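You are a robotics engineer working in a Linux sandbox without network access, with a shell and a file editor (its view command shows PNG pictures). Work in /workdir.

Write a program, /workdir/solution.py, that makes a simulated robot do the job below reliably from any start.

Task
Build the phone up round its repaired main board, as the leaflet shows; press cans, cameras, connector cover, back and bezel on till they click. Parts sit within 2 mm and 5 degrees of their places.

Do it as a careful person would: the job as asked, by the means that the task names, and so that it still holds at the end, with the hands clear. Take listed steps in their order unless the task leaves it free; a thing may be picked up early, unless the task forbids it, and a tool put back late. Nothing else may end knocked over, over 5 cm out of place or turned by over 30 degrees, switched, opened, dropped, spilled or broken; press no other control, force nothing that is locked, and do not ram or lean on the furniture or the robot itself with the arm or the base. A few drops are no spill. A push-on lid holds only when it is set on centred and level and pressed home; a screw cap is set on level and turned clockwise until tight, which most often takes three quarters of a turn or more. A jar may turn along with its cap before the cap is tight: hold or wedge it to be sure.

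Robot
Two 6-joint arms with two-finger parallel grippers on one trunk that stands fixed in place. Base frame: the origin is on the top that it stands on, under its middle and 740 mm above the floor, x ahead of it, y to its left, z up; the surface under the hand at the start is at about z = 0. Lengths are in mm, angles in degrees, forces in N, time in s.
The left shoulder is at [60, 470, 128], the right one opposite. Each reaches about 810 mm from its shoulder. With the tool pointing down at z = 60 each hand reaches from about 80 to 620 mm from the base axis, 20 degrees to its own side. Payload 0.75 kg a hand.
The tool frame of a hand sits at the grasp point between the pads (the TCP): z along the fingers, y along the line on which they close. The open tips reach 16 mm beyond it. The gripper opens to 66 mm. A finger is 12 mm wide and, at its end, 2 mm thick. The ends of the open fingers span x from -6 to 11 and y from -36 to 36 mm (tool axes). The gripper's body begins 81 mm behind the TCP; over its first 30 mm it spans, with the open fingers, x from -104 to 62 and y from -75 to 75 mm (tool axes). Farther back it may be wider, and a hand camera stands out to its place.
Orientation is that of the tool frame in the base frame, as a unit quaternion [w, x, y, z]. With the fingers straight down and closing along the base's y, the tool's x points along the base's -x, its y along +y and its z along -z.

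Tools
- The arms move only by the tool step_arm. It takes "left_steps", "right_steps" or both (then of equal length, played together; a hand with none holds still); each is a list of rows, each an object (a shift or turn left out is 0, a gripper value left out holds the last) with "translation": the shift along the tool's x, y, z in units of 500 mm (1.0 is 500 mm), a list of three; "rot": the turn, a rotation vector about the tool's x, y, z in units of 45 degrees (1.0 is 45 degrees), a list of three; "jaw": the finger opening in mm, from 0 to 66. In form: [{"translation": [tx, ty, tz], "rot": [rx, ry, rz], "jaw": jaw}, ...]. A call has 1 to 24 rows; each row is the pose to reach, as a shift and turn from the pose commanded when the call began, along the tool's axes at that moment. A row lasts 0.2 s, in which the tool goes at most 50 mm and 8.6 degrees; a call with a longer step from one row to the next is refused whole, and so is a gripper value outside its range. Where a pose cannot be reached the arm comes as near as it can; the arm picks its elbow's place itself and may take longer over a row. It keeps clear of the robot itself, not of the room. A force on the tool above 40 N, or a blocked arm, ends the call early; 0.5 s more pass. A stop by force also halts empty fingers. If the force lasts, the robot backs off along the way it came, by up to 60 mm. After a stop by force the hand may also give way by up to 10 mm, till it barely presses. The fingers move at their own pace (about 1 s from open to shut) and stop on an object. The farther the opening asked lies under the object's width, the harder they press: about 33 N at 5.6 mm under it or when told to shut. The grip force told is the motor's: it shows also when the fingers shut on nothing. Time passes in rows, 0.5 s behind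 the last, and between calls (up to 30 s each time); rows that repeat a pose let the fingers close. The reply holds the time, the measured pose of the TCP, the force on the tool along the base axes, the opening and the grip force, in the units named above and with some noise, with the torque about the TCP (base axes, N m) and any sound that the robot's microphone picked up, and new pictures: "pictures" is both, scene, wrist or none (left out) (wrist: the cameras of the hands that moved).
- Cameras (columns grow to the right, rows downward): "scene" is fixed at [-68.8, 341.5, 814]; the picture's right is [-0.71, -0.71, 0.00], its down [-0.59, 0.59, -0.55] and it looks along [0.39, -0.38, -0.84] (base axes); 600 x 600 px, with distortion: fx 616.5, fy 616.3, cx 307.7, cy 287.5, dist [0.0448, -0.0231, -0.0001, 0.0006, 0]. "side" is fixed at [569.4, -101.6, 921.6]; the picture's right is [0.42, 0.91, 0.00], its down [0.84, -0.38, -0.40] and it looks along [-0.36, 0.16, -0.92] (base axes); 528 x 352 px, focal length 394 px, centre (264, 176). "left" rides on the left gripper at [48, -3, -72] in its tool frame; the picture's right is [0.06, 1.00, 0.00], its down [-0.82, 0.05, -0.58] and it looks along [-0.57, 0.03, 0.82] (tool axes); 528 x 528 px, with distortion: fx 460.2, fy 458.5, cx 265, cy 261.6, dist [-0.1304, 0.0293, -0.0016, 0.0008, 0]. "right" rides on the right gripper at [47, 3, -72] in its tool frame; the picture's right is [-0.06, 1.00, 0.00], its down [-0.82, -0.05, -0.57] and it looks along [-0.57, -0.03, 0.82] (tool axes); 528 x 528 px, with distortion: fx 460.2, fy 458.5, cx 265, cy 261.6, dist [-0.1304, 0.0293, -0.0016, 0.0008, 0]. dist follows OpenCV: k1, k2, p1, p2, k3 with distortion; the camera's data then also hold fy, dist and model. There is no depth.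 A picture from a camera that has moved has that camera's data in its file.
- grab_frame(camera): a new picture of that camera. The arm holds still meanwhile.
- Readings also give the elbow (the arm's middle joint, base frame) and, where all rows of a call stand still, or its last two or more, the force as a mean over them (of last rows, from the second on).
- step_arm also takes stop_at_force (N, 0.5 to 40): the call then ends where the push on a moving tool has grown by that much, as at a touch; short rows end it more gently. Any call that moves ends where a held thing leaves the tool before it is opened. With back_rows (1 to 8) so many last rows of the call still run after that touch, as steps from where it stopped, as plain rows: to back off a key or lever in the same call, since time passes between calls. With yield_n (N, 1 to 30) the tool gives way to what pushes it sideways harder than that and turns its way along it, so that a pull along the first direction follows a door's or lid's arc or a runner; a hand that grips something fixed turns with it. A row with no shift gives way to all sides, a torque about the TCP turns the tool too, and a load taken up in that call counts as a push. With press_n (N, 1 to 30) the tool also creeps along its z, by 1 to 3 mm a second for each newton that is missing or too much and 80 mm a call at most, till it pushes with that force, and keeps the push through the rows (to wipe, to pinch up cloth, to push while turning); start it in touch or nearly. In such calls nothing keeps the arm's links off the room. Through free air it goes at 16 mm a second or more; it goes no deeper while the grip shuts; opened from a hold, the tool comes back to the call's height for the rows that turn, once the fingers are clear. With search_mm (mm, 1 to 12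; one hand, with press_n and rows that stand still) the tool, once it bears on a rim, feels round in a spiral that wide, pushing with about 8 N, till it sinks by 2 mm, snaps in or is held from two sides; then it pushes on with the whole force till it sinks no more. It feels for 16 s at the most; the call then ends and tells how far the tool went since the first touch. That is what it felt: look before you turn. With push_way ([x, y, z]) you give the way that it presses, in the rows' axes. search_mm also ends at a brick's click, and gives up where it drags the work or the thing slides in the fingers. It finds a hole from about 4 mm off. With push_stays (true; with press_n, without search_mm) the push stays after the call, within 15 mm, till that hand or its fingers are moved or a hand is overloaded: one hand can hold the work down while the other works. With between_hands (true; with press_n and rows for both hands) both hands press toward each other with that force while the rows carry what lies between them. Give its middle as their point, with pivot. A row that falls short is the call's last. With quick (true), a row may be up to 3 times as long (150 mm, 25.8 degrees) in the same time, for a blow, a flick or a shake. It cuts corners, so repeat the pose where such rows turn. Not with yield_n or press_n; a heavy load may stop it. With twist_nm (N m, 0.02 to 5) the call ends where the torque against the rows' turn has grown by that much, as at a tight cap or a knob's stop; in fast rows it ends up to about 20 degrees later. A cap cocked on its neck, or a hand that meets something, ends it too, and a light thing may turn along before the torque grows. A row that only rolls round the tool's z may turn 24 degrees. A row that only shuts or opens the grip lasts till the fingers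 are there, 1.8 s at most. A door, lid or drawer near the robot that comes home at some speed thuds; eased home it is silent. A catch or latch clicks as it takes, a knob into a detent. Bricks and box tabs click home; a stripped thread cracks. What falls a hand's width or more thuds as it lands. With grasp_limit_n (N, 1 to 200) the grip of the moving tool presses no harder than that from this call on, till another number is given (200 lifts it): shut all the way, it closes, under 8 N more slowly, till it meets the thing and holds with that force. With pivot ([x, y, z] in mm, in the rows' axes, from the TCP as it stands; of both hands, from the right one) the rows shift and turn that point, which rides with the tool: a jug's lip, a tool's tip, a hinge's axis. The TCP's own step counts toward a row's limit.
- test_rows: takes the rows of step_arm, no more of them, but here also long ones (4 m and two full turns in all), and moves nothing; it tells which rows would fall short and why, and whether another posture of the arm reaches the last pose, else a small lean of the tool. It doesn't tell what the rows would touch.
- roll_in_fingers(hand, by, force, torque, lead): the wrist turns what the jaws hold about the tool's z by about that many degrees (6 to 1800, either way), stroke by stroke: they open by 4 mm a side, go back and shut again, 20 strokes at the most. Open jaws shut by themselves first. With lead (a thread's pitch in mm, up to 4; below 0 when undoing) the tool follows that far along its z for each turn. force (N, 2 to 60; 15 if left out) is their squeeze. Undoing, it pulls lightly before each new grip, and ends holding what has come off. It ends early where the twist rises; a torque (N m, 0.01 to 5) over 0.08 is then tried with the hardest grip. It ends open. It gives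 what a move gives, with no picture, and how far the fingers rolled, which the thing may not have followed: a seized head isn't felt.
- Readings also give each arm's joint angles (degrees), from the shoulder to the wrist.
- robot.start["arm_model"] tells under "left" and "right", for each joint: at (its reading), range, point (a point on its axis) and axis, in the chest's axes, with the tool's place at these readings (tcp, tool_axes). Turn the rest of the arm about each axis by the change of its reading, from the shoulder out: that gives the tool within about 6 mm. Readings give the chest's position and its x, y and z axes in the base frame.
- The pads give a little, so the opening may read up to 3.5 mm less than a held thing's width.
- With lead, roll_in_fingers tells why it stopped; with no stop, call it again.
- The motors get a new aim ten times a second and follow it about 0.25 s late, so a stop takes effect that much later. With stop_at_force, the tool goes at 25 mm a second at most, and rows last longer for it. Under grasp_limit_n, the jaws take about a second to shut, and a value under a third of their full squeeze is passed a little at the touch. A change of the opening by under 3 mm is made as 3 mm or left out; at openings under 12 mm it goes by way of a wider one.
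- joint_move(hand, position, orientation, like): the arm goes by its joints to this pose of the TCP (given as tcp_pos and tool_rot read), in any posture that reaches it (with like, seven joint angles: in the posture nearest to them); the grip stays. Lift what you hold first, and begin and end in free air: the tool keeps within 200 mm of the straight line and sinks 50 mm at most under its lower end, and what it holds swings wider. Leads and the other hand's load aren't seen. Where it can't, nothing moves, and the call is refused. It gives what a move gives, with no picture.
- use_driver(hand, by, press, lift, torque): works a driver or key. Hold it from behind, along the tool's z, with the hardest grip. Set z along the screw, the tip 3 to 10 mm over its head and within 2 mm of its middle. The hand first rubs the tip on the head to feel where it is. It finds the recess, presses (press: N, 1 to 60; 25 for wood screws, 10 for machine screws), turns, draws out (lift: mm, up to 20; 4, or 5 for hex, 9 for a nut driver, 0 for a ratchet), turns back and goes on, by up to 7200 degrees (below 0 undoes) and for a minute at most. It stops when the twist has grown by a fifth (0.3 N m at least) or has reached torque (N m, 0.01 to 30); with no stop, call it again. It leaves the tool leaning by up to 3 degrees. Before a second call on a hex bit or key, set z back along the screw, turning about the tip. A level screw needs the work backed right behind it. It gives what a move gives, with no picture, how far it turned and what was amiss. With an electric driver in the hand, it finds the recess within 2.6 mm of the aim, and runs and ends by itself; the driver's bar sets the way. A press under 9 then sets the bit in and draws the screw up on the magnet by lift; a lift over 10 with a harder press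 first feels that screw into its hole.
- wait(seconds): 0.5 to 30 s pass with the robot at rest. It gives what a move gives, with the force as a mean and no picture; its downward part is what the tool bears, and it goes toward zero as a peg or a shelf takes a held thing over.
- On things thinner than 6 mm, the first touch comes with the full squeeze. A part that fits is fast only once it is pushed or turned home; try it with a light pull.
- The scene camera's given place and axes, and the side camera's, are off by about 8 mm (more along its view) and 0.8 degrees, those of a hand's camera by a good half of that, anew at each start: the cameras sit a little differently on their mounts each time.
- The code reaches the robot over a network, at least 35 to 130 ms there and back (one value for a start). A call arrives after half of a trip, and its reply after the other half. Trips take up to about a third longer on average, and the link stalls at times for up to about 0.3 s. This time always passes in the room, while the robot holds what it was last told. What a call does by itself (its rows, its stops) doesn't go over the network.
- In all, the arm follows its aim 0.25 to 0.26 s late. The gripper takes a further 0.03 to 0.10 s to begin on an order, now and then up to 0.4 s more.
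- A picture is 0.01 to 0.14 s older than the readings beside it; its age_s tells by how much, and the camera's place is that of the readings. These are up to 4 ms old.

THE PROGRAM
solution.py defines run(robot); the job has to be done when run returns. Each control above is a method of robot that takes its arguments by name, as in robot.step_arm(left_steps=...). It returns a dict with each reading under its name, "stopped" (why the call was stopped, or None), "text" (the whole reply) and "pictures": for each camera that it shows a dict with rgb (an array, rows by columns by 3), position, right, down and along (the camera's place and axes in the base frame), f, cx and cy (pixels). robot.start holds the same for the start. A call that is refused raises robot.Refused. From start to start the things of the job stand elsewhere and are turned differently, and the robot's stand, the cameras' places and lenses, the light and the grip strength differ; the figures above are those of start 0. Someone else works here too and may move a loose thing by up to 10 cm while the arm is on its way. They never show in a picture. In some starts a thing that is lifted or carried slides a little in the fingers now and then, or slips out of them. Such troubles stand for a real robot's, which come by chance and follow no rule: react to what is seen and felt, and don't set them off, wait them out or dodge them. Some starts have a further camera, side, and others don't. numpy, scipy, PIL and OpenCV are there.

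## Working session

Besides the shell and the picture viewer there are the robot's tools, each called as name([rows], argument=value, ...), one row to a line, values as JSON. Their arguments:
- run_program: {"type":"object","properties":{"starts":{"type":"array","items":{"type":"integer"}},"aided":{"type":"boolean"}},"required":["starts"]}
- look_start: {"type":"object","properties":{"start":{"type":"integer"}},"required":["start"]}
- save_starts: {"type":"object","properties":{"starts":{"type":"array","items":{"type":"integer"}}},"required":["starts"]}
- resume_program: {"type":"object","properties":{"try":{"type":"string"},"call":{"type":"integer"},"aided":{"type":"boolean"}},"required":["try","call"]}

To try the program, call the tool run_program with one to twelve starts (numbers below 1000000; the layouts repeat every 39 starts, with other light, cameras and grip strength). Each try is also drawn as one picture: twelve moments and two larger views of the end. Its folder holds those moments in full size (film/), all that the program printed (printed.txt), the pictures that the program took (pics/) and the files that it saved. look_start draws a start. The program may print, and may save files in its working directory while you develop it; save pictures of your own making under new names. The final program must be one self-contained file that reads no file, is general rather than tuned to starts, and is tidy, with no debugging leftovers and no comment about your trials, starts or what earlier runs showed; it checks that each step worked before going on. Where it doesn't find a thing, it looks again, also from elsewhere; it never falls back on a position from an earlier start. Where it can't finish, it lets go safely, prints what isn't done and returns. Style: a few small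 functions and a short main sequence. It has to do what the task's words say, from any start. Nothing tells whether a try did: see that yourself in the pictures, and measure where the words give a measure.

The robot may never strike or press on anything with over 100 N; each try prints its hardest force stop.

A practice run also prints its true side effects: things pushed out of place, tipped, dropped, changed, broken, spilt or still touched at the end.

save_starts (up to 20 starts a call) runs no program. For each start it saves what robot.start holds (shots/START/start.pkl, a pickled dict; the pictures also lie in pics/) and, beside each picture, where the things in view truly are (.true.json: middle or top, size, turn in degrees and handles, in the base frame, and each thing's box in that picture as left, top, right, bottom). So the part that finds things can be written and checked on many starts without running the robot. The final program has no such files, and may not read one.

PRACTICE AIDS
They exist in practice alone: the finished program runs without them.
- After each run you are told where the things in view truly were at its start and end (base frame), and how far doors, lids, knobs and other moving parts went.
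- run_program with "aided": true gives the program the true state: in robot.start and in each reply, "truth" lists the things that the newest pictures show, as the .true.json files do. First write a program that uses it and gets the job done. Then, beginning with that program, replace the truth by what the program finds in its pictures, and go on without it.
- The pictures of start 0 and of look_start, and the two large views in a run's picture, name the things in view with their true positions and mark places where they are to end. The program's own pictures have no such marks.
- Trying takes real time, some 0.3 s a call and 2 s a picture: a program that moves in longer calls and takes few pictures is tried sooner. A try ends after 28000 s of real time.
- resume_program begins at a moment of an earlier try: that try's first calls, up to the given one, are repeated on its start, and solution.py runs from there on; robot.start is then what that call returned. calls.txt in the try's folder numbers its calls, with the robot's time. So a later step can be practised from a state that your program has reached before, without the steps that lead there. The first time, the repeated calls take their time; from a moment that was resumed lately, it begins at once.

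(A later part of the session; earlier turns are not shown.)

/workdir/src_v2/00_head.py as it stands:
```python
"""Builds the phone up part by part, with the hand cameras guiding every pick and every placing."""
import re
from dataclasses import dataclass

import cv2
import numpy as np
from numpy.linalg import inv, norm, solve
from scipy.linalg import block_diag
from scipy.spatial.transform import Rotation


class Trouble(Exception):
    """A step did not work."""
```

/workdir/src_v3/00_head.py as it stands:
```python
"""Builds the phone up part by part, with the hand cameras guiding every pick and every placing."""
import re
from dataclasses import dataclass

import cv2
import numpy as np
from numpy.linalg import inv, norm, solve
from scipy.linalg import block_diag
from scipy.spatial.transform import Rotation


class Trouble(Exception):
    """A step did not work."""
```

```bash
cd /workdir && wc -l src/*.py && cat src/00_head.py src/10_geom.py src/50_arm.py
```

```text
   23 src/00_head.py
  111 src/10_geom.py
  257 src/30_vision.py
   74 src/35_models.py
   51 src/40_kin.py
  211 src/50_arm.py
  154 src/60_bench.py
   98 src/65_find.py
  291 src/70_parts.py
   98 src/80_main.py
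 1368 total
"""Builds the phone up part by part, with the hand cameras guiding every pick and every placing."""
import re
from contextlib import suppress
from dataclasses import dataclass
from itertools import product

import cv2
import numpy as np
from numpy.linalg import inv, norm, solve
from scipy import fft
from scipy.linalg import block_diag
from scipy.optimize import linprog
from scipy.spatial.transform import Rotation


class Trouble(Exception):
    """A step did not work."""


class Hopeless(Exception):
    """Trying again will not help."""


# ---------------------------------------------------------------- geometry (mm, degrees)


def turn(axis, degrees):
    return cv2.Rodrigues(np.radians(degrees) * np.eye(3)["xyz".index(axis)])[0]


def pose(xyz=(0, 0, 0), rot=np.eye(3)):
    T = np.eye(4)
    T[:3, :3], T[:3, 3] = rot, xyz
    return T


def flat(x=0, y=0, z=0, yaw=0):
    return pose((x, y, z), turn("z", yaw))


def twist(v):
    """The pose of a shift and a rotation vector."""
    return pose(v[:3], cv2.Rodrigues(np.radians(v[3:]))[0])


def untwist(T):
    return np.r_[T[:3, 3], Rotation.from_matrix(T[:3, :3]).as_rotvec(degrees=True)]


def adjoint(T):
    """Turns a small twist of frame T into the same twist in T's parent."""
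    A = block_diag(T[:3, :3], T[:3, :3])
    A[:3, 3:] = np.radians(np.cross(T[:3, 3], T[:3, :3].T).T)
    return A


def carry(T, points):
    return np.asarray(points) @ T[:3, :3].T + T[:3, 3]


def unit(v):
    return v / (norm(v, axis=-1, keepdims=True) + 1e-9)


def yaw_of(T):
    return np.degrees(np.arctan2(T[1, 0], T[0, 0]))


def tilt_of(T):
    return np.degrees(np.arccos(min(T[2, 2], 1)))


class World:
    """A tree of frames, with a Kalman filter over the errors of all their poses."""

    def __init__(self):
        self.parent, self.nominal, self.error, self.slot = {}, {}, {}, {}
        self.cov = np.zeros((0, 0))

    def put(self, name, parent, T, spread):
        if name not in self.slot:
            self.slot[name] = slice(len(self.cov), len(self.cov) + 6)
            self.cov = np.pad(self.cov, (0, 6))
        self.parent[name], self.nominal[name], self.error[name] = parent, T, np.eye(4)
        self.cov[self.slot[name]] = self.cov[:, self.slot[name]] = 0
        self.loosen(name, spread)

    def move(self, name, parent, spread):
        """Hang a frame on another parent, where it is now."""
        change = np.eye(len(self.cov))
        change[self.slot[name]] = self.lever(name, parent)
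        self.cov = change @ self.cov @ change.T
        self.nominal[name], self.error[name], self.parent[name] = self.at(name, parent), np.eye(4), parent
        self.loosen(name, spread)

    def loosen(self, name, spread):
        self.cov[self.slot[name], self.slot[name]] += np.diag(np.square(spread))

    def chain(self, name):
        """Each frame from the root down to this one, with its pose in the base frame."""
        if name is None:
            return [(None, np.eye(4))]
        above = self.chain(self.parent[name])
        return above + [(name, above[-1][1] @ self.nominal[name] @ self.error[name])]

    def at(self, name, within=None):
        return inv(self.chain(within)[-1][1]) @ self.chain(name)[-1][1]

    def lever(self, name, within):
        """How the errors of all frames twist one frame as seen from another."""
        H, back = np.zeros((6, len(self.cov))), inv(self.at(name))
        for end, sign in (name, 1), (within, -1):
            for frame, T in self.chain(end)[1:]:
                H[:, self.slot[frame]] += sign * adjoint(back @ T)
        return H

    def doubt(self, name, within):
        H = self.lever(name, within)
        return H @ self.cov @ H.T + 1e-6 * np.eye(6)

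    def correct(self, name, within, fit):
        """Take in where a picture showed one frame within another."""
        total = np.zeros(len(self.cov))
        for _ in range(3):
            H, miss = self.lever(name, within), untwist(inv(fit.pose) @ self.at(name, within))
            gain = self.cov @ H.T @ inv(np.eye(6) + fit.information @ H @ self.cov @ H.T)
            step = gain @ (fit.pull - fit.information @ (miss - H @ total)) - total
            total += step
            for frame, slot in self.slot.items():
                self.error[frame] = self.error[frame] @ twist(step[slot])
        self.cov -= gain @ fit.information @ H @ self.cov
        self.cov = (self.cov + self.cov.T) / 2


# A finger's outline near its tip, from the middle of the tip's edge: far side, tip, near side.
FINGER = np.array([[(-5.9, .2, -2.4), (-24.5, 5.4, -53)], [(3.4, 0, 0), (-3.4, -.1, 0)],
                   [(9.6, 12.25, -23.85), (5.3, 2.5, -1.9)]])
FINGER_HULL = np.array([(-5.6, -.6, .6), (5.5, -.6, .6), (5.5, 2.2, .6), (-30, 6, -64), (15.5, 23, -48),
                        (-30, 70, -64), (15.5, 70, -48)])
TIPS = pose((3, 0, 17.3))
FINE, IDLE = [0, 2, 4], [1, 3, 5]
PARKED = backward("left", pose((250, 380, 217), DOWN))


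class Arm:
    """Moves the fingertips to true poses, by a model of the arm that the pictures keep correcting."""

    def __init__(self, robot, world, side):
        self.robot, self.world, self.side = robot, world, side
        self.shoulder = links(side, np.zeros(6))[0][:2, 3]
        self.joints = [f"{side} joint {k}" for k in range(6)]
        self.tool, self.tips, self.camera = f"{side} tool", f"{side} tips", f"{side} camera"
        world.put(side, None, np.eye(4), (2, 2, 2, .3, .3, .3))
        for joint, parent, offset in zip(self.joints, [side] + self.joints, OFFSETS):
            world.put(joint, parent, np.eye(4), (1, 1, 1, *offset))
        self.q, self.clicks = None, 0
        self.take(robot.start)
        self.aim, self.ordered, self.jaw = self.q, self.order(self.q), min(self.opening, WIDE)
        self.mount = inv(forward(side, self.q)) @ View(robot.start["pictures"][side]).given
        world.put(self.camera, self.tool, self.mount, (3.5, 3.5, 3.5, .4, .4, .4))
        world.put(self.tips, self.tool, TIPS, (1, .3, 1.5, .1, .2, .1))

    def note(self, tool):
        """Note a reading of the tool's pose."""
        q = backward(self.side, tool)
        moved, self.q = np.zeros(6) if self.q is None else np.abs(q - self.q), q
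        for joint, link, offset, way in zip(self.joints, links(self.side, q), OFFSETS, moved):
            self.world.nominal[joint] = link
            self.world.loosen(joint, np.r_[0, 0, 0, np.greater(offset, .2) * .008 * way ** .5])
        self.world.put(self.tool, self.joints[-1], np.eye(4), (.1, .1, .1, .05, .05, .05))

    def take(self, reply):
        turned = Rotation.from_quat(reply[self.side + "_tool_rot"], scalar_first=True).as_matrix()
        self.note(pose(reply[self.side + "_tcp_pos"], turned))
        self.reply, self.opening = reply, reply[self.side + "_opening"]
        for sound in re.findall("snap|click|pop", " ".join(re.findall("heard.*", reply.get("text", "")))):
            self.clicks += -1 if sound == "pop" else 1

    def picture(self):
        self.play([self.aim], pictures="wrist")
        return View(self.reply["pictures"][self.side])

    def see(self):
        """A picture from this hand, with the fingers blanked out."""
        view = self.picture()
        for hull in self.both(FINGER_HULL):
            uv = view.pixels(carry(self.world.at(self.tips, self.camera), hull))
            cv2.fillConvexPoly(view.clear, cv2.convexHull(uv.astype(np.int32)), 0)
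        return view

    def both(self, points, opening=None):
        """Points of one finger, for both fingers."""
        moved = points + (0, (self.opening if opening is None else opening) / 2, 0)
        return np.array([moved, moved * (1, -1, 1)])

    def see_fingers(self):
        """Learn where the fingers are before the camera; they must stand against a light ground."""
        view, T = self.picture(), self.world.at(self.tips, self.camera)
        one, other = carry(T, self.both(FINGER))
        start, end = np.r_[one, other[:, ::-1]].transpose(1, 0, 2)
        points = np.linspace(start, end, 14).reshape(-1, 3)
        aside = view.aside(points, np.tile(end - start, (14, 1)))
        fit = Edges(view, T, points, aside, np.full(points.shape, 40.)).fit(T, self.world.doubt(self.tips, self.camera))
        if fit.share > .55:
            self.world.correct(self.tips, self.camera, fit)

    def reached(self, q):
        """Where the tips truly are at these joint readings."""
        T = self.world.at(self.side)
        for joint, link in zip(self.joints, links(self.side, q)):
            T = T @ link @ self.world.error[joint]
        return T @ self.world.at(self.tips, self.joints[-1])

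    def angles(self, goal):
        """The joint readings at which the tips truly have this pose, or None if it is out of reach."""
        q = plain = backward(self.side, goal @ inv(TIPS))
        for _ in range(4):
            q = q + plain - backward(self.side, self.reached(q) @ inv(TIPS))
        good = (q > LOWEST).all() and (q < HIGHEST).all() and norm((self.reached(q) - goal)[:3, 3]) < .3
        return q if good else None

    def order(self, aim):
        """The pose to command for the joints to rest at these angles."""
        return forward(self.side, aim - sag(aim))

    def arrive(self, aim, reply):
        self.take(reply)
        self.aim = self.q if reply["stopped"] else aim
        self.ordered = self.order(self.aim)
        if reply["stopped"]:
            raise Trouble(reply["stopped"].split(";")[0])

    def swing(self, aim):
        """Go to these joint angles through free air; this also fixes the pose from which later rows count."""
        T = self.order(aim)
        self.arrive(aim, self.robot.joint_move(
            hand=self.side, position=list(T[:3, 3]), like=list(np.insert(aim, 2, 0)),
            orientation=list(Rotation.from_matrix(T[:3, :3]).as_quat(scalar_first=True))))

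    def play(self, stations, pace=20, **options):
        """Aim the joints at each set of angles in turn, in rows of at most pace mm."""
        path = []
        for start, end in zip([self.aim] + stations, stations):
            way = gap(forward(self.side, start), forward(self.side, end))
            path += list(np.linspace(start, end, int(max(norm(way[:3]) / pace, norm(way[3:]) / 7)) + 2)[1:])
        for aims in (path[k:k + 24] for k in range(0, len(path), 24)):
            steps = [untwist(inv(self.ordered) @ self.order(q)) for q in aims]
            rows = [{"translation": list(v[:3] / 500), "rot": list(v[3:] / 45), "jaw": float(self.jaw)} for v in steps]
            self.arrive(aims[-1], self.robot.step_arm(**{self.side + "_steps": rows}, **options))

    def must_reach(self, goal):
        q = self.angles(goal)
        if q is None:
            raise Trouble(f"the {self.side} hand cannot reach there")
        return q

    def lead(self, way, gain=6):
        """How far beyond its goal each joint is aimed, to get there against its friction."""
        return np.clip(gain * way, -.9 * band(self.q), .9 * band(self.q))

    def go(self, *goals, pace=10):
        """Move the tips in straight lines through these poses; they stop within a few millimetres of the last."""
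        here, q, stations = self.world.at(self.tips), self.q, []
        for goal in goals:
            way = gap(here, goal)
            count = int(max(norm(way[:3]), 2 * norm(way[3:])) / 35) + 1
            for k in range(1, count + 1):
                before, q = q, self.must_reach(shifted(here, way * k / count))
                lead = self.lead((q - before) * count)
                stations += [before + lead, q + lead] if k == 1 else [q + lead]
            here = goal
        self.play(stations + [stations[-1], q], pace)

    def settle(self, goal, across=.25, height=.4, spin=.4, point=(0, 0, 0)):
        """Ease the tips, or a point they carry, to a pose close by. A fixed commanded orientation keeps the wrist quiet."""
        def missing():
            return carry(goal, point) - carry(self.world.at(self.tips), point)

        def near(slack):
            return norm(missing()[:2]) < across * slack and abs(missing()[2]) < height * slack

        for _ in range(6):
            if norm(missing()) < 3 and abs(gap(self.world.at(self.tips), goal)[5]) < spin:
                break
            self.go(goal, pace=5)
        rest, lever, even = self.aim, self.lever(), np.eye(6)[:, FINE]
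        turns = lever[3:] @ (np.eye(6) - sag_slope(self.q))
        even[IDLE] = -solve(turns[:, IDLE], turns[:, FINE])
        for k in range(20):
            if near(1 + max(k - 8, 0) / 6):
                break
            miss = missing()
            miss[2] -= np.clip(miss[2], -height / 2, height / 2)
            need = np.zeros(6)
            need[FINE] = solve(lever[:3, FINE], miss)
            rest = self.slack(rest + even @ (.6 * need[FINE]))
            self.play([self.slack(rest + even @ self.lead(need, 3)[FINE])] * 2)
        self.aim = rest
        return near(2)

    def slack(self, aim):
        """This aim, with the shoulder's kept within its friction, as it would break loose with a jerk."""
        return np.r_[aim[0], np.clip(aim[1], *self.q[1] + np.array([-.6, .8]) * band(self.q)[1]), aim[2:]]

    def push(self, q, force):
        """Bend the joints so that the tips, which touch something at these readings, push on it with this force."""
        bend = np.degrees(force @ np.degrees(self.lever()[:3]) / 1000 / STIFFNESS)
        self.play([q + bend + self.lead(bend, 1)] * 2, 3)

    def withdraw(self):
        """Rise clear of the work, whatever came before."""
        here = self.world.at(self.tips)
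        inward = unit(self.shoulder - here[:2, 3])
        clear = flat(*inward * 15, max(80 - here[2, 3], 0)) @ here
        self.play([self.q + backward(self.side, goal @ inv(TIPS)) - backward(self.side, here @ inv(TIPS))
                   for goal in (flat(z=min(20, (clear - here)[2, 3])) @ here, clear)], 8)
        self.swing(self.aim)

    def park(self):
        if self.aim is not PARKED:
            self.withdraw()
            self.swing(PARKED)

    def lever(self):
        """How a degree of each joint moves the tips."""
        here = self.reached(self.q)
        return np.stack([gap(here, self.reached(self.q + e / 100)) * 100 for e in np.eye(6)], 1)

    def grip(self, jaw, rows=3, **options):
        self.jaw = min(jaw, WIDE)
        self.play([self.aim] * rows, **options)


def sag_slope(q):
    return np.stack([sag(q + e) - sag(q) for e in np.eye(6)], 1)


def gap(here, there):
    """The shift and the turn from one pose to another, in the base's axes."""
    return np.r_[(there - here)[:3, 3], untwist(there @ inv(here))[3:]]


def shifted(here, way):
    """The pose that lies this gap away."""
    return pose(here[:3, 3] + way[:3], twist(way)[:3, :3] @ here[:3, :3])
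```

```bash
cd /workdir && cat src/60_bench.py src/65_find.py
```

```text
# ---------------------------------------------------------------- the bench

SEEN = .45  # the share of a thing's edges that must meet the picture
BASES = {"jig": 22, "left mat": 10, "right mat": 10}  # with the height of what shows of each
# Spreads of a pose: along x, y and z, then about them.
ROUGH = 40, 40, .3, .05, .05, 10
STIRRED = .2, .2, 0, 0, 0, .2


def facing(yaw, pitch=0):
    """Fingers down, turned about the vertical and leaning about the line on which they close."""
    return turn("z", yaw) @ turn("y", pitch) @ DOWN


class Bench:
    """The arms and all that is known of the things before them."""

    def __init__(self, robot):
        self.robot, self.world, self.bodies = robot, World(), {}
        self.arms = {side: Arm(robot, self.world, side) for side in SIGN}
        self.arm, self.view = self.arms["left"], None  # the one at work, and its newest picture
        self.fast = set()  # the parts that have been pushed home
        self.add("jig", JIG, None, np.eye(4), np.zeros(6))
        self.add("frame", FRAME, "jig", np.eye(4), (.4, .4, .1, .1, .1, .3))
        for side, (_, rests) in RESTS.items():
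            self.add(side + " mat", MATS[side], None, np.eye(4), np.zeros(6))
            for name, rest in rests.items():
                self.add(name, BODIES[name], side + " mat", flat(*rest[:2], REST_TOP), (.7, .7, .1, .3, .3, 1.5))

    def add(self, name, body, parent, T, spread):
        self.bodies[name] = body
        self.world.put(name, parent, T, spread)

    def use(self, arm):
        """Work with this arm from now on, with the other out of its way."""
        if arm is not self.arm:
            self.arm.park()
        self.arm = arm
        return arm

    def nearest(self, point):
        return min(self.arms.values(), key=lambda arm: norm(arm.shoulder - point[:2]))

    def under(self, name):
        """The things on which this one rests, from the bottom up, and itself."""
        return [other for other, _ in self.world.chain(name)[1:]]

    def sunk(self, points, but):
        """How deep each point lies in the things on the bench, apart from one."""
        depth = -points[:, 2]
        for name in self.bodies.keys() - self.upon(but):
            body, local = self.bodies[name], carry(inv(self.world.at(name)), points)
            depth = np.maximum(depth, body.tops[body.at(local[:, :2])] - local[:, 2])
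        return depth

    def upon(self, name):
        """This thing and all that it carries."""
        return [other for other in self.bodies if name in dict(self.world.chain(other))]

    def fit(self, name, T=None, doubt=None):
        """Fit a thing to the newest picture, by default from where it is thought to be."""
        camera = self.arm.camera
        scene = {other: (body, self.world.at(other, camera)) for other, body in self.bodies.items()}
        if T is None:
            T, doubt = scene[name][1], self.world.doubt(name, camera)
        scene.update({other: (self.bodies[other], T @ self.world.at(other, name)) for other in self.upon(name)})
        fits = [self.view.edges(self.bodies[name], T, scene.values(), gleam).fit(T, doubt) for gleam in GLEAMS]
        return max(fits, key=lambda fit: np.nan_to_num(fit.share))

    def refit(self, name, rough, spread):
        """Fit a thing from a rough pose in the base frame."""
        first = self.fit(name, inv(self.world.at(self.arm.camera)) @ rough, np.diag(np.square(spread)))
        return self.fit(name, first.pose, np.diag(np.square(spread) / 16))

    def look(self, *names):
        """Correct the poses of these things by a new picture. Tells which of them were seen, and how well."""
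        self.view, seen = self.arm.see(), {}
        for name in names:
            fit = self.fit(name)
            if self.world.parent[name] == self.arm.tips and fit.share < .8:
                fit = self.follow_slide(name, fit)
            if fit.share > SEEN:
                self.world.correct(name, self.arm.camera, fit)
                seen[name] = fit.share
        return seen

    def check(self, name, spread):
        """Make sure that a thing lies where it is thought to, within about this spread."""
        for below in self.under(name)[1:-1]:
            self.world.loosen(below, STIRRED)
        self.world.loosen(name, spread)
        if name not in self.look(*self.under(name)):
            raise Trouble(f"the {name} is not where it should be")

    def follow_slide(self, name, fit):
        """A held part may have slid down between the fingers."""
        camera, slide = self.arm.camera, np.array([.2, .2, 1.5, 2, 2, .5])
        slid = self.fit(name, self.world.at(name, camera), self.world.doubt(name, camera) + np.diag(slide ** 2))
        if slid.share > max(fit.share + .15, SEEN) and slid.move[2] < -.6:
            self.world.loosen(name, slide)
            return slid
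        return fit

    def pattern(self, name):
        return plan_of([(self.bodies[other], self.world.at(other, name)) for other in self.upon(name)])

    def overlook(self):
        """Rough places of the jig and the mats, from the scene camera."""
        view = View(self.robot.grab_frame(camera="scene")["pictures"]["scene"])
        for name, height in BASES.items():
            found = view.spot(view.given, self.pattern(name), (300, 0, height), 330)[0]
            self.world.put(name, None, found @ flat(z=-height), ROUGH)

    def vantages(self, point, distance):
        """Turn the camera on a point, from one side after another."""
        for yaw in np.array([55, 18, 88]) * SIGN[self.arm.side]:
            for pitch in 10, 0, -10, -20:
                rot = facing(yaw, pitch)
                q = self.arm.angles(pose(point - rot @ (np.array([-.33, 0, .94]) * distance - (-45, 0, 89)), rot))
                if q is not None:
                    self.arm.swing(q)
                    yield
                    break

    def survey(self, name):
        """Find the jig or a mat with the hand's camera, from its rough place on."""
        world, camera, height = self.world, self.arm.camera, BASES[name]
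        for _ in self.vantages(world.at(name)[:3, 3], 260):
            self.view, middle = self.arm.see(), carry(world.at(name), (0, 0, height))
            for found in self.view.spot(world.at(camera), self.pattern(name), middle, 120)[:3]:
                fit = self.refit(name, found @ flat(z=-height), (5, 5, 10, 3, 3, 3))
                if fit.share > SEEN:
                    miss = untwist(inv(fit.pose) @ world.at(name, camera))
                    if miss @ solve(world.doubt(name, camera) + np.eye(6), miss) > 16:
                        world.put(name, None, flat(*found[:2, 3], 0, yaw_of(found)), ROUGH)
                    world.correct(name, camera, fit)
                    return
        raise Trouble(f"the {name} was not found")

    def get_to_know(self):
        """Find everything, and learn how each arm truly stands to it."""
        for arm in self.arms.values():
            arm.swing(PARKED)
        self.overlook()
        for side in "right", "left":
            arm = self.use(self.arms[side])
            self.survey(side + " mat")
            for jaw in 30, WIDE:
                arm.grip(jaw)
                arm.see_fingers()
            self.survey("jig")
            self.check("frame", STIRRED)


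# ---------------------------------------------------------------- looking for a part that has got away

SURE = .58  # the share of its edges that must meet the picture


def grain(plan):
    """How strong the edge at each cell is and which way it runs, whichever of its sides is the lighter."""
    dx, dy = (cv2.Sobel(np.sqrt(plan), -1, *axis) / 8 for axis in ((1, 0), (0, 1)))
    return np.dstack([(dx * dx - dy * dy).sum(2), (2 * dx * dy).sum(2)]) / (dx * dx + dy * dy + .07).sum(2)[..., None]


def lookalikes(view, camera, body, middle, last):
    """Flat poses round a point at which the picture has a body's edges and colours, each with its likeness.

    Of turns that look alike, the one nearest to its last pose wins."""
    cell = np.clip(body.half.min() / 12, .55, 2)
    size = fft.next_fast_len(int((220 + 2 * norm(body.half)) / cell), True)
    grid = lattice(np.full(2, size), cell) + np.float32(middle)
    stamp = lattice(np.full(2, 2 * int(norm(body.half) / cell) + 1), cell)
    uv = view.pixels(carry(inv(camera), grid))
    plan = view.sample(uv, cell)

    def spectrum(*layers):
        return fft.rfft2(np.float32(np.dstack(layers)).transpose(2, 0, 1), (size, size))
    picture = spectrum(grain(plan) * view.shows(uv)[..., None], tints(plan), np.square(tints(plan)).sum(2))
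    likeness = []
    for yaw in range(0, 360, 6):
        shape = body.at(carry(flat(yaw=-yaw), stamp)[..., :2])
        painted = cv2.GaussianBlur(np.float32(np.where(shape[..., None], body.colours[shape], TABLE)), (0, 0), .8)
        lines, colours, area = grain(painted), tints(painted), (shape[..., None] > 0) / (shape > 0).sum()
        both = picture * spectrum(lines / norm(lines, axis=2).sum(), -2 * colours * area, area).conj()
        unlike = fft.irfft2(both[2:].sum(0), (size, size)) + (np.square(colours) * area).sum()
        likeness.append(fft.irfft2(both[:2].sum(0), (size, size)) - .5 * np.sqrt(unlike.clip(0))
                        + .05 * np.cos(np.radians(yaw - yaw_of(last))))
    likeness = np.float32(likeness)[:, :-len(stamp), :-len(stamp)]
    best, grid = likeness.max(0), grid[len(stamp) // 2:, len(stamp) // 2:]
    return [(best[i, j], flat(*grid[i, j], 6 * likeness[:, i, j].argmax()))
            for i, j in np.argwhere(best == cv2.dilate(best, np.ones((13, 13))))]


def resting(bench, name, T):
    """The pose in which a part, at this place and turn, lies on what is under it."""
    body, level = BODIES[name], flat(*T[:2, 3], 0, yaw_of(T))
    foot = lattice((15, 15), 1 / 7).reshape(-1, 3) * (*body.half - 1.7, 0)
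    foot = foot[body.at(foot[:, :2]) > 0]
    a, b, z = linprog((0, 0, 1), -(foot + (0, 0, 1)), -bench.sunk(carry(level, foot), name),
                      bounds=[(-.8, .8), (-.8, .8), (0, None)]).x
    return level @ pose((0, 0, z), Rotation.align_vectors([(-a, -b, 1)], [(0, 0, 1)])[0].as_matrix())


def lying(T):
    """The spread of a fallen part's pose; a slanting one is less sure."""
    slant = min(tilt_of(T), 10)
    return 1.5 + slant / 5, 1.5 + slant / 5, .5 + slant / 5, 2 + slant / 2, 2 + slant / 2, 5


def sightings(bench, name, middle, last):
    """Poses, best first, at which the newest picture may show a part lying round a point."""
    body, camera, scored = BODIES[name], bench.world.at(bench.arm.camera), []
    finds = [find for height in (8, 28) for find in lookalikes(bench.view, camera, body, (*middle[:2], height), last)]
    for likeness, T in sorted(finds, key=lambda find: -find[0])[:8]:
        ray = (T - camera)[:3, 3]
        for _ in range(3):
            T = flat(*ray * (resting(bench, name, T)[2, 3] + body.tops[1] - T[2, 3]) / ray[2]) @ T
        T = resting(bench, name, T)
        fit = bench.refit(name, T, lying(T))
        if fit.share > SURE:
            scored.append((fit.share + likeness, camera @ fit.pose))
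    return best_first(scored)


def confirm(bench, name, T):
    """Whether closer looks from two sides bear out that a part lies at this pose; if so, it is noted there."""
    world, votes = bench.world, 0
    ground = min(("frame", "left mat", "right mat"), key=lambda other: norm((world.at(other) - T)[:2, 3]))
    world.put(name, ground, inv(world.at(ground)) @ T, lying(T))
    for _ in bench.vantages(T[:3, 3], 135 + BODIES[name].half.max()):
        votes += 1 if bench.look(*bench.under(name)).get(name, 0) > SURE else -1
        if abs(votes) == 2:
            break
    return votes > 0


def find(bench, part):
    """Look for a part where it was last known, then round there, then all over the bench."""
    world, last = bench.world, bench.world.at(part.name)
    bench.use(bench.nearest(last[:3, 3]))
    if world.parent[part.name] and confirm(bench, part.name, last):
        return
    for T in last, *(world.at(base) for base in sorted(BASES, key=lambda base: norm(world.at(base) - last))):
        bench.use(bench.nearest(T[:3, 3]))
        for _ in bench.vantages((*T[:2, 3], 8), 210):
            bench.look(*BASES)
            if any(confirm(bench, part.name, seen) for seen in sightings(bench, part.name, T[:3, 3], last)[:2]):
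                return
    raise Hopeless(f"the {part.name} was not found")
```

```bash
cd /workdir && cat src/70_parts.py src/80_main.py dev/log.py dev/e26.py dev/e27.py mk.sh
```

```text
# ---------------------------------------------------------------- choosing a grip


@dataclass
class Part:
    name: str
    host: str
    seat: tuple  # where its underside belongs on the host
    across: bool = False  # the fingers close along its x, else along its y
    clicks: bool = False
    slides: bool = False  # it goes in from the side
    hold: tuple = (0, 0)
    depth: float = 4  # how far below its top the fingers reach
    squeeze: float = 10

    @property
    def side(self):
        return "left" if self.name in RESTS["left"][1] else "right"

    @property
    def body(self):
        return BODIES[self.name]

    @property
    def home(self):
        return self.host, pose(self.seat)

    @property
    def rest(self):
        return self.side + " mat", flat(*RESTS[self.side][1][self.name][:2], REST_TOP)


PARTS = [
    Part("main board", "frame", (0, 41.3, 25.1)),
    Part("large can", "main board", (1, 5, 1.5), clicks=True),
    Part("small can", "main board", (20, -4, 1.5), clicks=True),
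    Part("large camera", "main board", (-19, 8.9, 1.6), clicks=True),
    Part("small camera", "main board", (-19, -8.1, 1.6), clicks=True),
    Part("connector cover", "main board", (1, -13.5, 1.5), across=True, clicks=True),
    Part("coin motor", "frame", (-17, -42.1, 25.1)),
    Part("earpiece", "frame", (0, 66.8, 25.1), across=True, hold=(0, -1)),
    Part("charging board", "frame", (12.1, -61, 25.1)),
    Part("loudspeaker", "frame", (-17.4, -61, 25.1)),
    Part("battery", "frame", (0, -6.4, 25.1), depth=6, squeeze=25),
    Part("coil plate", "battery", (0, 0, 4.1)),
    Part("SIM carrier", "frame", (19.3, -42.2, 25.1), slides=True, hold=(14.3, 0), depth=5.7),
    Part("back", "frame", (0, 0, 31.2), across=True, clicks=True),
    Part("bezel", "back", (-19, 41.8, 1), across=True, clicks=True)]
FINGER_SKIN = np.array([(x, y, -h) for h in (0, .7, 1.5, 3, 5, 8, 13, 20, 30)
                        for x in np.linspace(-5.3 - .37 * h, 5.2 + .2 * h, 12)
                        for y in np.linspace(.1 * h - .2, 1.9 + .445 * h, 4)])
PALM = np.array([(x, y, -98) for x in (-107, 60) for y in (-75, 75)])


def above(T, height):
    return flat(z=height) @ T


def grip_on(body, hold, depth, yaw, lean):
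    """The tips' pose on a body, with the middle of what they touch at the hold."""
    rot = facing(yaw, -lean)
    downhill = rot[:, 0] * (-1 if rot[2, 0] > 0 else 1)
    touch = min(10, depth / (1e-6 - downhill[2]))
    return pose((*(hold - downhill[:2] * (5 - touch / 2)), body.tops[1] - depth - 5 * downhill[2]), rot)


def width_in(body, grip):
    return body.shapes[0][2 + np.abs(grip[:2, 1]).argmax()]


def headroom(bench, arm, part, tips, openings):
    """How far this pose of the tips must be raised for the hand to clear all but the part."""
    skin = np.vstack([PALM, *(finger for opening in openings for finger in arm.both(FINGER_SKIN, opening))])
    return bench.sunk(carry(tips, skin), part.name).max()


def reaches(arm, elbow, *goals):
    """Whether the tips can go to these poses and rise from them, with the elbow bent by so much."""
    return all(q is not None and q[2] > elbow for q in (arm.angles(above(T, h)) for T in goals for h in (0, 30)))


def try_grip(bench, arm, part, goal, hold, yaw, least):
    """The most upright grip of this kind that takes the part to a goal, and the depth that it lacks for want of room."""
    here, there = bench.world.at(part.name), bench.world.at(goal[0]) @ goal[1]
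    for lean in range(least, 45, 4):
        grip = grip_on(part.body, hold, part.depth, yaw, lean)
        width = width_in(part.body, grip)
        if width < WIDE - 4 and reaches(arm, 50 - lean / 2, here @ grip, there @ grip):
            lack = max(headroom(bench, arm, part, here @ grip, (width, width + 3, min(width + 6, WIDE))), 0)
            return above(grip, lack), lack
    return None, np.inf


def choose_grip(bench, part):
    """An arm, a grip and where to take the part: its seat if that can be done, else its rest."""
    usual = 90 if part.across else 90 + 90 * SIGN[part.side]
    grip, lack = try_grip(bench, bench.arms[part.side], part, part.home, part.hold, usual, 20 * part.slides)
    if lack < .3:
        return bench.arms[part.side], grip, part.home
    choices, goals = [], [part.rest] if part.slides else [part.home, part.rest]
    for arm, goal, turned, aside in product(bench.arms.values(), goals, (0, 180, 90, 270), (0, -.5, .5)):
        hold = aside * (part.body.half - 1) * turn("z", usual + turned)[:2, 0]
        grip, lack = try_grip(bench, arm, part, goal, hold, usual + turned, 0)
        if lack < part.depth - .5:
            fall = headroom(bench, arm, part, bench.world.at(goal[0]) @ goal[1] @ grip, [width_in(part.body, grip) + 2])
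            cost = abs(aside) + max(fall, 1) / 3 + (180 - tilt_of(grip)) / 40 + 2 * (goal[0] != part.host) + turned / 900
            choices.append((min(part.depth - lack, 3) - cost, (arm, grip, goal)))
    if not choices:
        raise Trouble(f"the {part.name} cannot be gripped where it lies")
    return best_first(choices)[0]


# ---------------------------------------------------------------- picking, placing and pressing

CRUISE = 44
WALL, NOSE = 31.75, -12.6  # the frame's side with the SIM slot, and the carrier's inner end
# The way of the SIM carrier into its slot: how far out from its seat, and how far above it.
SLOT_WAY = (28, 1), (26.5, .9), (25.3, .8), (23.8, .7), (22.3, .4), (20.8, .3), (19, .3), (17.3, .3), (15.6, .3), (14, .3)


def travel(arm, goal):
    """Up, across and down to a pose; the hand turns the way that its wrist allows."""
    up, over = (above(T, max(CRUISE - T[2, 3], 0)) for T in (arm.world.at(arm.tips), goal))
    halfway = pose((up + over)[:3, 3] / 2, arm.reached((arm.q + arm.must_reach(over)) / 2)[:3, :3])
    arm.go(up, halfway, over, goal, pace=20)


def rise(arm, height):
    arm.go(above(arm.world.at(arm.tips), height), pace=8)


def pick(bench, part, grip):
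    world, arm, name = bench.world, bench.arm, part.name
    ground, width = bench.under(name), width_in(part.body, grip)

    def goal(height=0):
        return world.at(name) @ above(grip, height)
    arm.jaw = min(width + 6, WIDE)
    travel(arm, goal(30))
    bench.check(name, (1.5, 1.5, 0, 0, 0, 2.5))
    arm.go(goal(11))
    bench.check(name, (.4, .4, 0, 0, 0, 1))
    arm.settle(goal(part.depth + 1), .7, 1, 1)
    for _ in range(3):
        arm.settle(goal(), .6, .4, 1)
        world.loosen(name, (.3, .3, 0, 0, 0, .7))
        bench.look(*ground)
        arm.settle(goal(), .4, .25, 1)
        if pinch(bench, part, grip):
            world.move(name, arm.tips, (.1, .1, .1, .5, .5, .3))
            rise(arm, 28)
            bench.look(*ground)
            return
        arm.grip(width + 6)
    raise Trouble(f"the {name} was not gripped")


def pinch(bench, part, grip):
    """Shut the fingers on a part, which centres it between them. Tells whether they hold it as meant."""
    world, arm, name = bench.world, bench.arm, part.name
    before, closing = world.at(arm.tips, name), np.abs(grip[:2, 1])
    arm.grip(0, 6, grasp_limit_n=part.squeeze)
    jolt, miss = (gap(T, world.at(arm.tips, name))[:3] for T in (before, grip))
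    good = abs(miss[2]) < 1.2 and norm(miss[:2]) < 1.5 and abs(arm.opening - width_in(part.body, grip)) < 2.2
    world.loosen(name, (*(closing + .15 + np.abs(jolt[:2])), .05, .3, .3, 1.5))
    if good:
        world.correct(name, arm.tips, Fit(inv(grip), 1, None, np.diag([*100 * closing, 0, 0, 0, 4]), np.zeros(6)))
    bench.look(*bench.under(name))
    return good


def place(bench, part, host, seat):
    """Let the part go just above its seat, as low as the fingers have room for."""
    world, arm, name = bench.world, bench.arm, part.name
    ground, loose = bench.under(host), arm.opening + 3.3

    def goal(height):
        seated = world.at(host) @ seat @ world.at(arm.tips, name)
        return above(seated, max(headroom(bench, arm, part, seated, (loose - 3, loose)) + .5, 1.2) + height)
    travel(arm, goal(16))
    for below in ground[1:]:
        world.loosen(below, STIRRED)
    if not bench.look(*ground, name).keys() & ground:
        raise Trouble(f"the {host} is not where it should be")
    arm.go(goal(7))
    for height, across, within in (1, .6, 1), (0, .25, .4), (0, .25, .4):
        bench.look(*ground, name)
        arm.settle(goal(height), across, within)
    arm.grip(loose)
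    world.put(name, host, seat, np.zeros(6))
    rise(arm, 25)
    arm.grip(WIDE)
    bench.check(name, (1, 1, .7, 1.5, 1.5, 2.5))


def poke(arm, point):
    """The pose of the shut tips on this point: flat on it, unless the arm would be at full stretch."""
    out = point[:2] - arm.shoulder
    for lean in range(0, 41, 2):
        rot = facing(np.degrees(np.arctan2(out[1], out[0])), -lean)
        touch = pose(point - min(1 + .75 * lean, 4) * rot[:, 0], rot)
        if reaches(arm, 42 - 10 * (lean > 2), touch):
            break
    return touch


def press(bench, part):
    """Push on the part's middle, harder and harder, till it clicks."""
    world, arm, name = bench.world, bench.arm, part.name

    def touch(height):
        return above(poke(arm, carry(world.at(name), (0, 0, part.body.tops.max()))), height)
    arm.jaw, heard = WIDE, arm.clicks
    travel(arm, touch(22))
    bench.check(name, STIRRED)
    arm.go(touch(12))
    bench.look(*bench.under(name))
    arm.grip(0, 6)
    arm.settle(touch(3), .7, 1, 2)
    arm.settle(touch(.7), .4, .4, 2)
    q = arm.q
    try:
        for force in range(4, 33, 4):
            arm.push(q, np.array([0, 0, -force]))
            if arm.clicks > heard or norm(arm.reply[arm.side + "_force"]) > 33:
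                break
        arm.push(q, np.zeros(3))
        arm.go(touch(25), pace=8)
    finally:
        if arm.clicks > heard:
            bench.fast.add(name)
            world.put(name, *part.home, STIRRED)
    arm.grip(WIDE)
    if name not in bench.fast:
        bench.check(name, (.7, .7, .5, 1.5, 1.5, 1.5))


def slide_in(bench, part):
    """Feed the SIM carrier into its slot, till it stays there by itself."""
    world, arm, name = bench.world, bench.arm, part.name
    dipped = twist(np.array([0, 0, 0, -1.5, -2, 0]))  # the wrist evens this out as it feeds the carrier on

    def goal(out, up):
        return (world.at("frame") @ flat(out, 0, up) @ pose(part.seat) @ flat(NOSE) @ dipped @ flat(-NOSE)
                @ world.at(arm.tips, name))
    travel(arm, goal(35, 20))
    world.loosen("frame", STIRRED)
    bench.look("jig", "frame", name)
    arm.go(goal(31, 4))
    bench.look("jig", "frame", name)
    try:
        for out, up in SLOT_WAY:
            arm.settle(goal(out, up), .4, .3, .8 if out > 26 else 9, carry(world.at(name, arm.tips), (NOSE, 0, 0)))
            world.loosen(name, (.05, .05, .05, .1, .3, .1))
            world.loosen("frame", np.multiply((.1, .1, .05, .05, .05, .1), out < 25))
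            if len(bench.look("jig", "frame", name).keys() - {"jig"}) < 2 or offset(world, part)[0] > out + 2.5:
                raise Trouble("it does not go into its slot")
    except Trouble:
        if offset(world, part)[0] > 17:  # farther in, it can be let go and pushed on
            arm.go(shifted(world.at(arm.tips), np.r_[14 * world.at("frame")[:3, 0], 0, 0, 0]), pace=4)
            raise
    arm.grip(width_in(part.body, world.at(arm.tips, name)) + 7)
    world.move(name, "frame", np.zeros(6))
    arm.go(shifted(world.at(arm.tips), np.r_[12 * world.at("frame")[:3, 0], 0, 0, 0]))
    bench.check(name, (1, .3, .5, 1, 3, 1))


def push_in(bench, part):
    """Push the SIM carrier on with the shut tips, till they are at the frame's side."""
    world, arm = bench.world, bench.arm

    def touch(out):
        return world.at("frame") @ pose((WALL + out + 4.7, part.seat[1], 22.2), facing(180, -20))
    start = offset(world, part)[0] + 2
    if norm(gap(world.at(arm.tips), touch(start))[:3]) > 15:
        travel(arm, touch(start + 8))
        bench.look("jig", "frame")
    arm.grip(0, 5)
    for out in np.linspace(start, .3, int(start / 2) + 1):
        arm.settle(touch(out), .4 + out / 30, .7, 9)
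        if out < 5:
            bench.look("jig", "frame")
    left = gap(touch(0), world.at(arm.tips))[:3] @ world.at("frame")[:3, 0]
    world.put(part.name, "frame", flat(max(left, 0)) @ pose(part.seat), STIRRED)
    arm.go(touch(10), above(touch(14), 15))
    arm.grip(WIDE)
    bench.check("frame", (.5, .5, 0, 0, 0, .5))
    if left < 1.2:
        bench.fast.add(part.name)


# ---------------------------------------------------------------- the job


def offset(world, part):
    """How far the part is from its seat."""
    return untwist(inv(pose(part.seat)) @ world.at(part.name, part.host))


def seated(world, part):
    """Whether the part lies in its place, or so that a push will take it there."""
    off = np.abs(offset(world, part))
    if part.slides:
        return (off < (20, 2, 2, 10, 10, 10)).all()
    return norm(off[:2]) < 1.6 and off[2] < (2.7 if part.clicks else 1.2) and off[3:].max() < (6 if part.clicks else 3.5)


def done(bench, part):
    return part.name in bench.fast if part.clicks or part.slides else seated(bench.world, part)


def advance(bench, part):
    """Take the next step that the part's place calls for."""
    if not seated(bench.world, part):
        arm, grip, (host, seat) = choose_grip(bench, part)
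        bench.use(arm)
        pick(bench, part, grip)
        if part.slides and host == part.host:
            slide_in(bench, part)
        else:
            place(bench, part, host, seat)
    elif part.slides:
        bench.use(bench.arms[part.side])
        push_in(bench, part)
    else:
        bench.use(bench.nearest(bench.world.at(part.name)[:3, 3]))
        press(bench, part)


def free_hand(bench, part):
    """Get clear of the work, and lay the part down if the hand still has it."""
    world, arm, name = bench.world, bench.arm, part.name
    taken, last = world.parent[name] == arm.tips, world.at(name)
    if not taken and arm.opening > 3:
        arm.grip(arm.opening + 4)
    arm.withdraw()
    if taken and arm.opening < 3:
        world.put(name, None, last, np.zeros(6))
    elif taken:
        host, seat = part.rest if arm.side == part.side else part.home
        world.loosen(name, (.5, .5, 1, 3, 3, 2))
        bench.survey(bench.under(host)[0])
        place(bench, part, host, seat)
    arm.grip(WIDE)


def recover(bench, part):
    """Free the hand and see anew where things are."""
    free_hand(bench, part)
    bench.survey("jig")
    bench.world.loosen("frame", (.7, .7, 0, 0, 0, .7))
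    for _ in bench.vantages(bench.world.at("frame")[:3, 3] + (0, 0, 25), 190):
        if "frame" not in bench.look("jig", "frame"):
            bench.world.loosen("frame", (2, 2, 2, 1.5, 1.5, 2))
    if part.name not in bench.fast:
        bench.use(bench.arms[part.side])
        bench.survey(part.side + " mat")
        find(bench, part)


def install(bench, part):
    step = advance
    for _ in range(10):
        try:
            step(bench, part)
            if done(bench, part):
                return
            step = advance
        except (Trouble, bench.robot.Refused) as trouble:
            print(f"{part.name}: {trouble}")
            step = recover
    free_hand(bench, part)
    raise Hopeless(f"the {part.name} would not go in")


def run(robot):
    bench, todo = Bench(robot), list(PARTS)
    try:
        bench.get_to_know()
        while todo:
            install(bench, todo[0])
            todo.pop(0)
        print("The phone is built up.")
    except (Trouble, Hopeless, robot.Refused) as reason:
        print(f"Not done, as {reason}:", ", ".join(part.name for part in todo))
    with suppress(Trouble, robot.Refused):
        bench.arm.park()


import pickle, time, os, copy
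np.set_printoptions(precision=2,suppress=True,linewidth=200)
LOG=[]; SHOTS=[0]
def dump(): pickle.dump(LOG, open('log.pkl','wb')); pickle.dump(LOOKS, open('looks.pkl','wb'))
def _draw(view,edges,fit,tag):
    if not hasattr(view,'canvas'):
        view.canvas=cv2.resize(np.clip(255*(view.rgb.clip(0)/255.)**0.65,0,255).astype(np.uint8),None,fx=2,fy=2,interpolation=cv2.INTER_CUBIC); SHOTS[0]+=1; view.no=SHOTS[0]
    if len(edges.points)>1:
        uv,n,_=edges.project(fit.pose); d,w=edges.offsets(uv,n,2.5)
        for p,dd,ww in zip(uv,d,w):
            q=tuple(np.round((p+.5)*2-.5).astype(int)); col=(0,255,0) if ww>.1 and abs(dd)<.6 else (255,255,0) if ww>.1 and abs(dd)<1.2 else (255,0,0)
            cv2.rectangle(view.canvas,q,(q[0]+1,q[1]+1),col,-1)
    cv2.imwrite('v%03d.jpg'%view.no,view.canvas[::-1,::-1,::-1],[1,88])
_efit=Edges.fit; TAG=['fingers']; LOOKS=[]; PICS=[0]
def _report(f,t):
    _draw(f.edges.view,f.edges,f,TAG[0])
    print('  v%03d %-16s n%4d share %.2f'%(f.edges.view.no,TAG[0],len(f.edges.points),f.share),f.move,'sd',np.sqrt(np.diag(f.doubt))[[0,1,2,5]],'%.1fs'%t,'g%d'%f.k)
KK=[0]
def _fit(self,T,doubt):
    f=_efit(self,T,doubt); f.edges=self; f.doubt=doubt; f.k=KK[0]; KK[0]+=1
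    if TAG[0]=='fingers': _report(f,0)
    return f
Edges.fit=_fit
_bfit=Bench.fit
def _bf(self,name,*a):
    view,arm=self.view,self.arm; TAG[0]=name; KK[0]=0; t=time.process_time(); f=_bfit(self,name,*a); _report(f,time.process_time()-t); TAG[0]='fingers'
    LOOKS.append(dict(no=view.no,pic=view.pic,side=arm.side,name=name,scene={o:self.world.at(o,arm.camera) for o in self.bodies},doubt=f.doubt,pose=f.pose,share=f.share,clear=cv2.imencode('.png',view.clear)[1],camera=self.world.at(arm.camera),tips=self.world.at(arm.tips,arm.camera),opening=arm.opening))
    return f
Bench.fit=_bf
_pic=Arm.picture
def _pc(self):
    v=_pic(self); PICS[0]+=1; v.pic=PICS[0]; return v
Arm.picture=_pc
def snap(b,arm,tag=''):
    v=arm.see(); _draw(v,Edges(v,np.eye(4),np.zeros((0,3)),np.zeros((0,3)),None),None,tag); print('  v%03d snap'%v.no,tag)
    LOOKS.append(dict(no=v.no,pic=v.pic,name=tag,scene={o:b.world.at(o,arm.camera) for o in b.bodies},camera=b.world.at(arm.camera)))
_settle=Arm.settle
def _st(self,goal,*a,**k):
    t=self.reply['clock']; m0=gap(self.world.at(self.tips),goal); r=_settle(self,goal,*a,**k)
    print('  settle',r,'%.0fs'%(self.reply['clock']-t),m0,'->',gap(self.world.at(self.tips),goal)); return r
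Arm.settle=_st
_take=Arm.take; CALLS=[0]
def _tk(self,reply):
    _take(self,reply)
    known=('clock','left','right','chest','stops so far','stopped')
    extra=[l for l in reply.get('text','').split('\n') if not l.startswith(known)]
    if extra or reply.get('stopped'): print('  !! t=%.1f'%reply['clock'],(reply.get('stopped') or '')[:90],extra)
_arr=Arm.arrive
def _ar(self,aim,reply):
    try: _arr(self,aim,reply)
    finally: LOG.append(dict(t=reply['clock'],side=self.side,q=self.q,aim=aim,tips=self.world.at(self.tips),F=reply[self.side+'_force'],M=reply[self.side+'_moment'],o=self.opening,gf=reply[self.side+'_gripper_force']))
Arm.arrive=_ar
Arm.take=_tk
def keep(b,tag):
    r=b.robot; b.robot=None
    for a in b.arms.values(): a.robot=None
    pickle.dump((b.world.__dict__,{s:{k:v for k,v in a.__dict__.items() if k!='world'} for s,a in b.arms.items()}),open(f'state_{tag}.pkl','wb'))
    b.robot=r
    for a in b.arms.values(): a.robot=r
    print('== kept',tag,'at t=',max(a.reply['clock'] for a in b.arms.values()))
def quiet(run):
    import io,contextlib,traceback
    def go(robot):
        buf=open('full.txt','w')
        with contextlib.redirect_stdout(buf):
            try: run(robot)
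            except Exception: traceback.print_exc(file=buf)
        buf.close(); dump()
        print(''.join(l for l in open('full.txt') if not l.startswith(('  v','  settle','==','  ok','  !!'))))
    return go

def now(b): return max(a.reply['clock'] for a in b.arms.values())
def _wrap(fn,after):
    f=globals()[fn]
    def g(b,*a,**k):
        print('== %s t=%.0f'%(fn,now(b)),getattr(a[0],'name',a[0]),b.arm.side)
        r=f(b,*a,**k); after(b,r,*a); return r
    globals()[fn]=g
def _a_pick(b,r,part,grip): print('  ok held',part.name,b.arm.opening,untwist(b.world.at(b.arm.tips,part.name))[:3],'tilt %.0f'%(180-tilt_of(b.world.at(b.arm.tips))))
def _a_pinch(b,r,part,grip):
    if not r: print('regrip',part.name,b.arm.opening,gap(grip,b.world.at(b.arm.tips,part.name))[:3])
def _a_place(b,r,part,host,seat): print('  ok' if seated(b.world,part) else 'BAD','placed',part.name,'on',host,untwist(inv(seat)@b.world.at(part.name,host)))
def _a_press(b,r,part): print('  ok' if part.name in b.fast else 'BAD','pressed',part.name,b.arm.side,PUSH,offset(b.world,part))
def _a_push(b,r,part): print('  ok' if part.name in b.fast else 'BAD','pushed',offset(b.world,part))
def _a_choose(b,r,part):
    if abs(r[1][2,3]+5*-abs(r[1][2,0])-part.body.tops[1]+part.depth)>.3 or r[0].side!=part.side: print('grip',part.name,r[0].side,r[1][:3,3],'yaw %.0f lean %.0f'%(yaw_of(r[1]),180-tilt_of(r[1])),r[2][0])
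def _a_confirm(b,r,name,T): print('confirm',name,r,T[:3,3].round(),'->',b.world.at(name)[:3,3].round(1),'tilt %.0f t=%.0f'%(tilt_of(b.world.at(name)),now(b)))
for _n,_f in dict(pick=_a_pick,pinch=_a_pinch,place=_a_place,press=_a_press,push_in=_a_push,choose_grip=_a_choose,confirm=_a_confirm,slide_in=lambda *a:0,recover=lambda *a:0).items(): _wrap(_n,_f)
_push=Arm.push; PUSH=[0,0,0]
def _ps(self,q,force):
    at=self.reached(q); _push(self,q,force); print('  v push',force,gap(at,self.world.at(self.tips))[:3],self.reply[self.side+'_force'])
    if norm(force): PUSH[:]=int(norm(force)),int(q[2]),int(round(180-tilt_of(at)))
Arm.push=_ps
_fs=Bench.follow_slide
def _fs2(self,name,fit):
    r=_fs(self,name,fit)
    if r is not fit: print('  ok slid',name,r.move)
    return r
Bench.follow_slide=_fs2
run=quiet(run)
PARTS=[p for p in PARTS if p.name in ('battery','coil plate','SIM carrier')]
run=quiet(run)
#!/bin/bash
cd /workdir; cat src/[0-8]*.py dev/log.py dev/$1.py > solution.py; python3 -m py_compile solution.py && echo built
```

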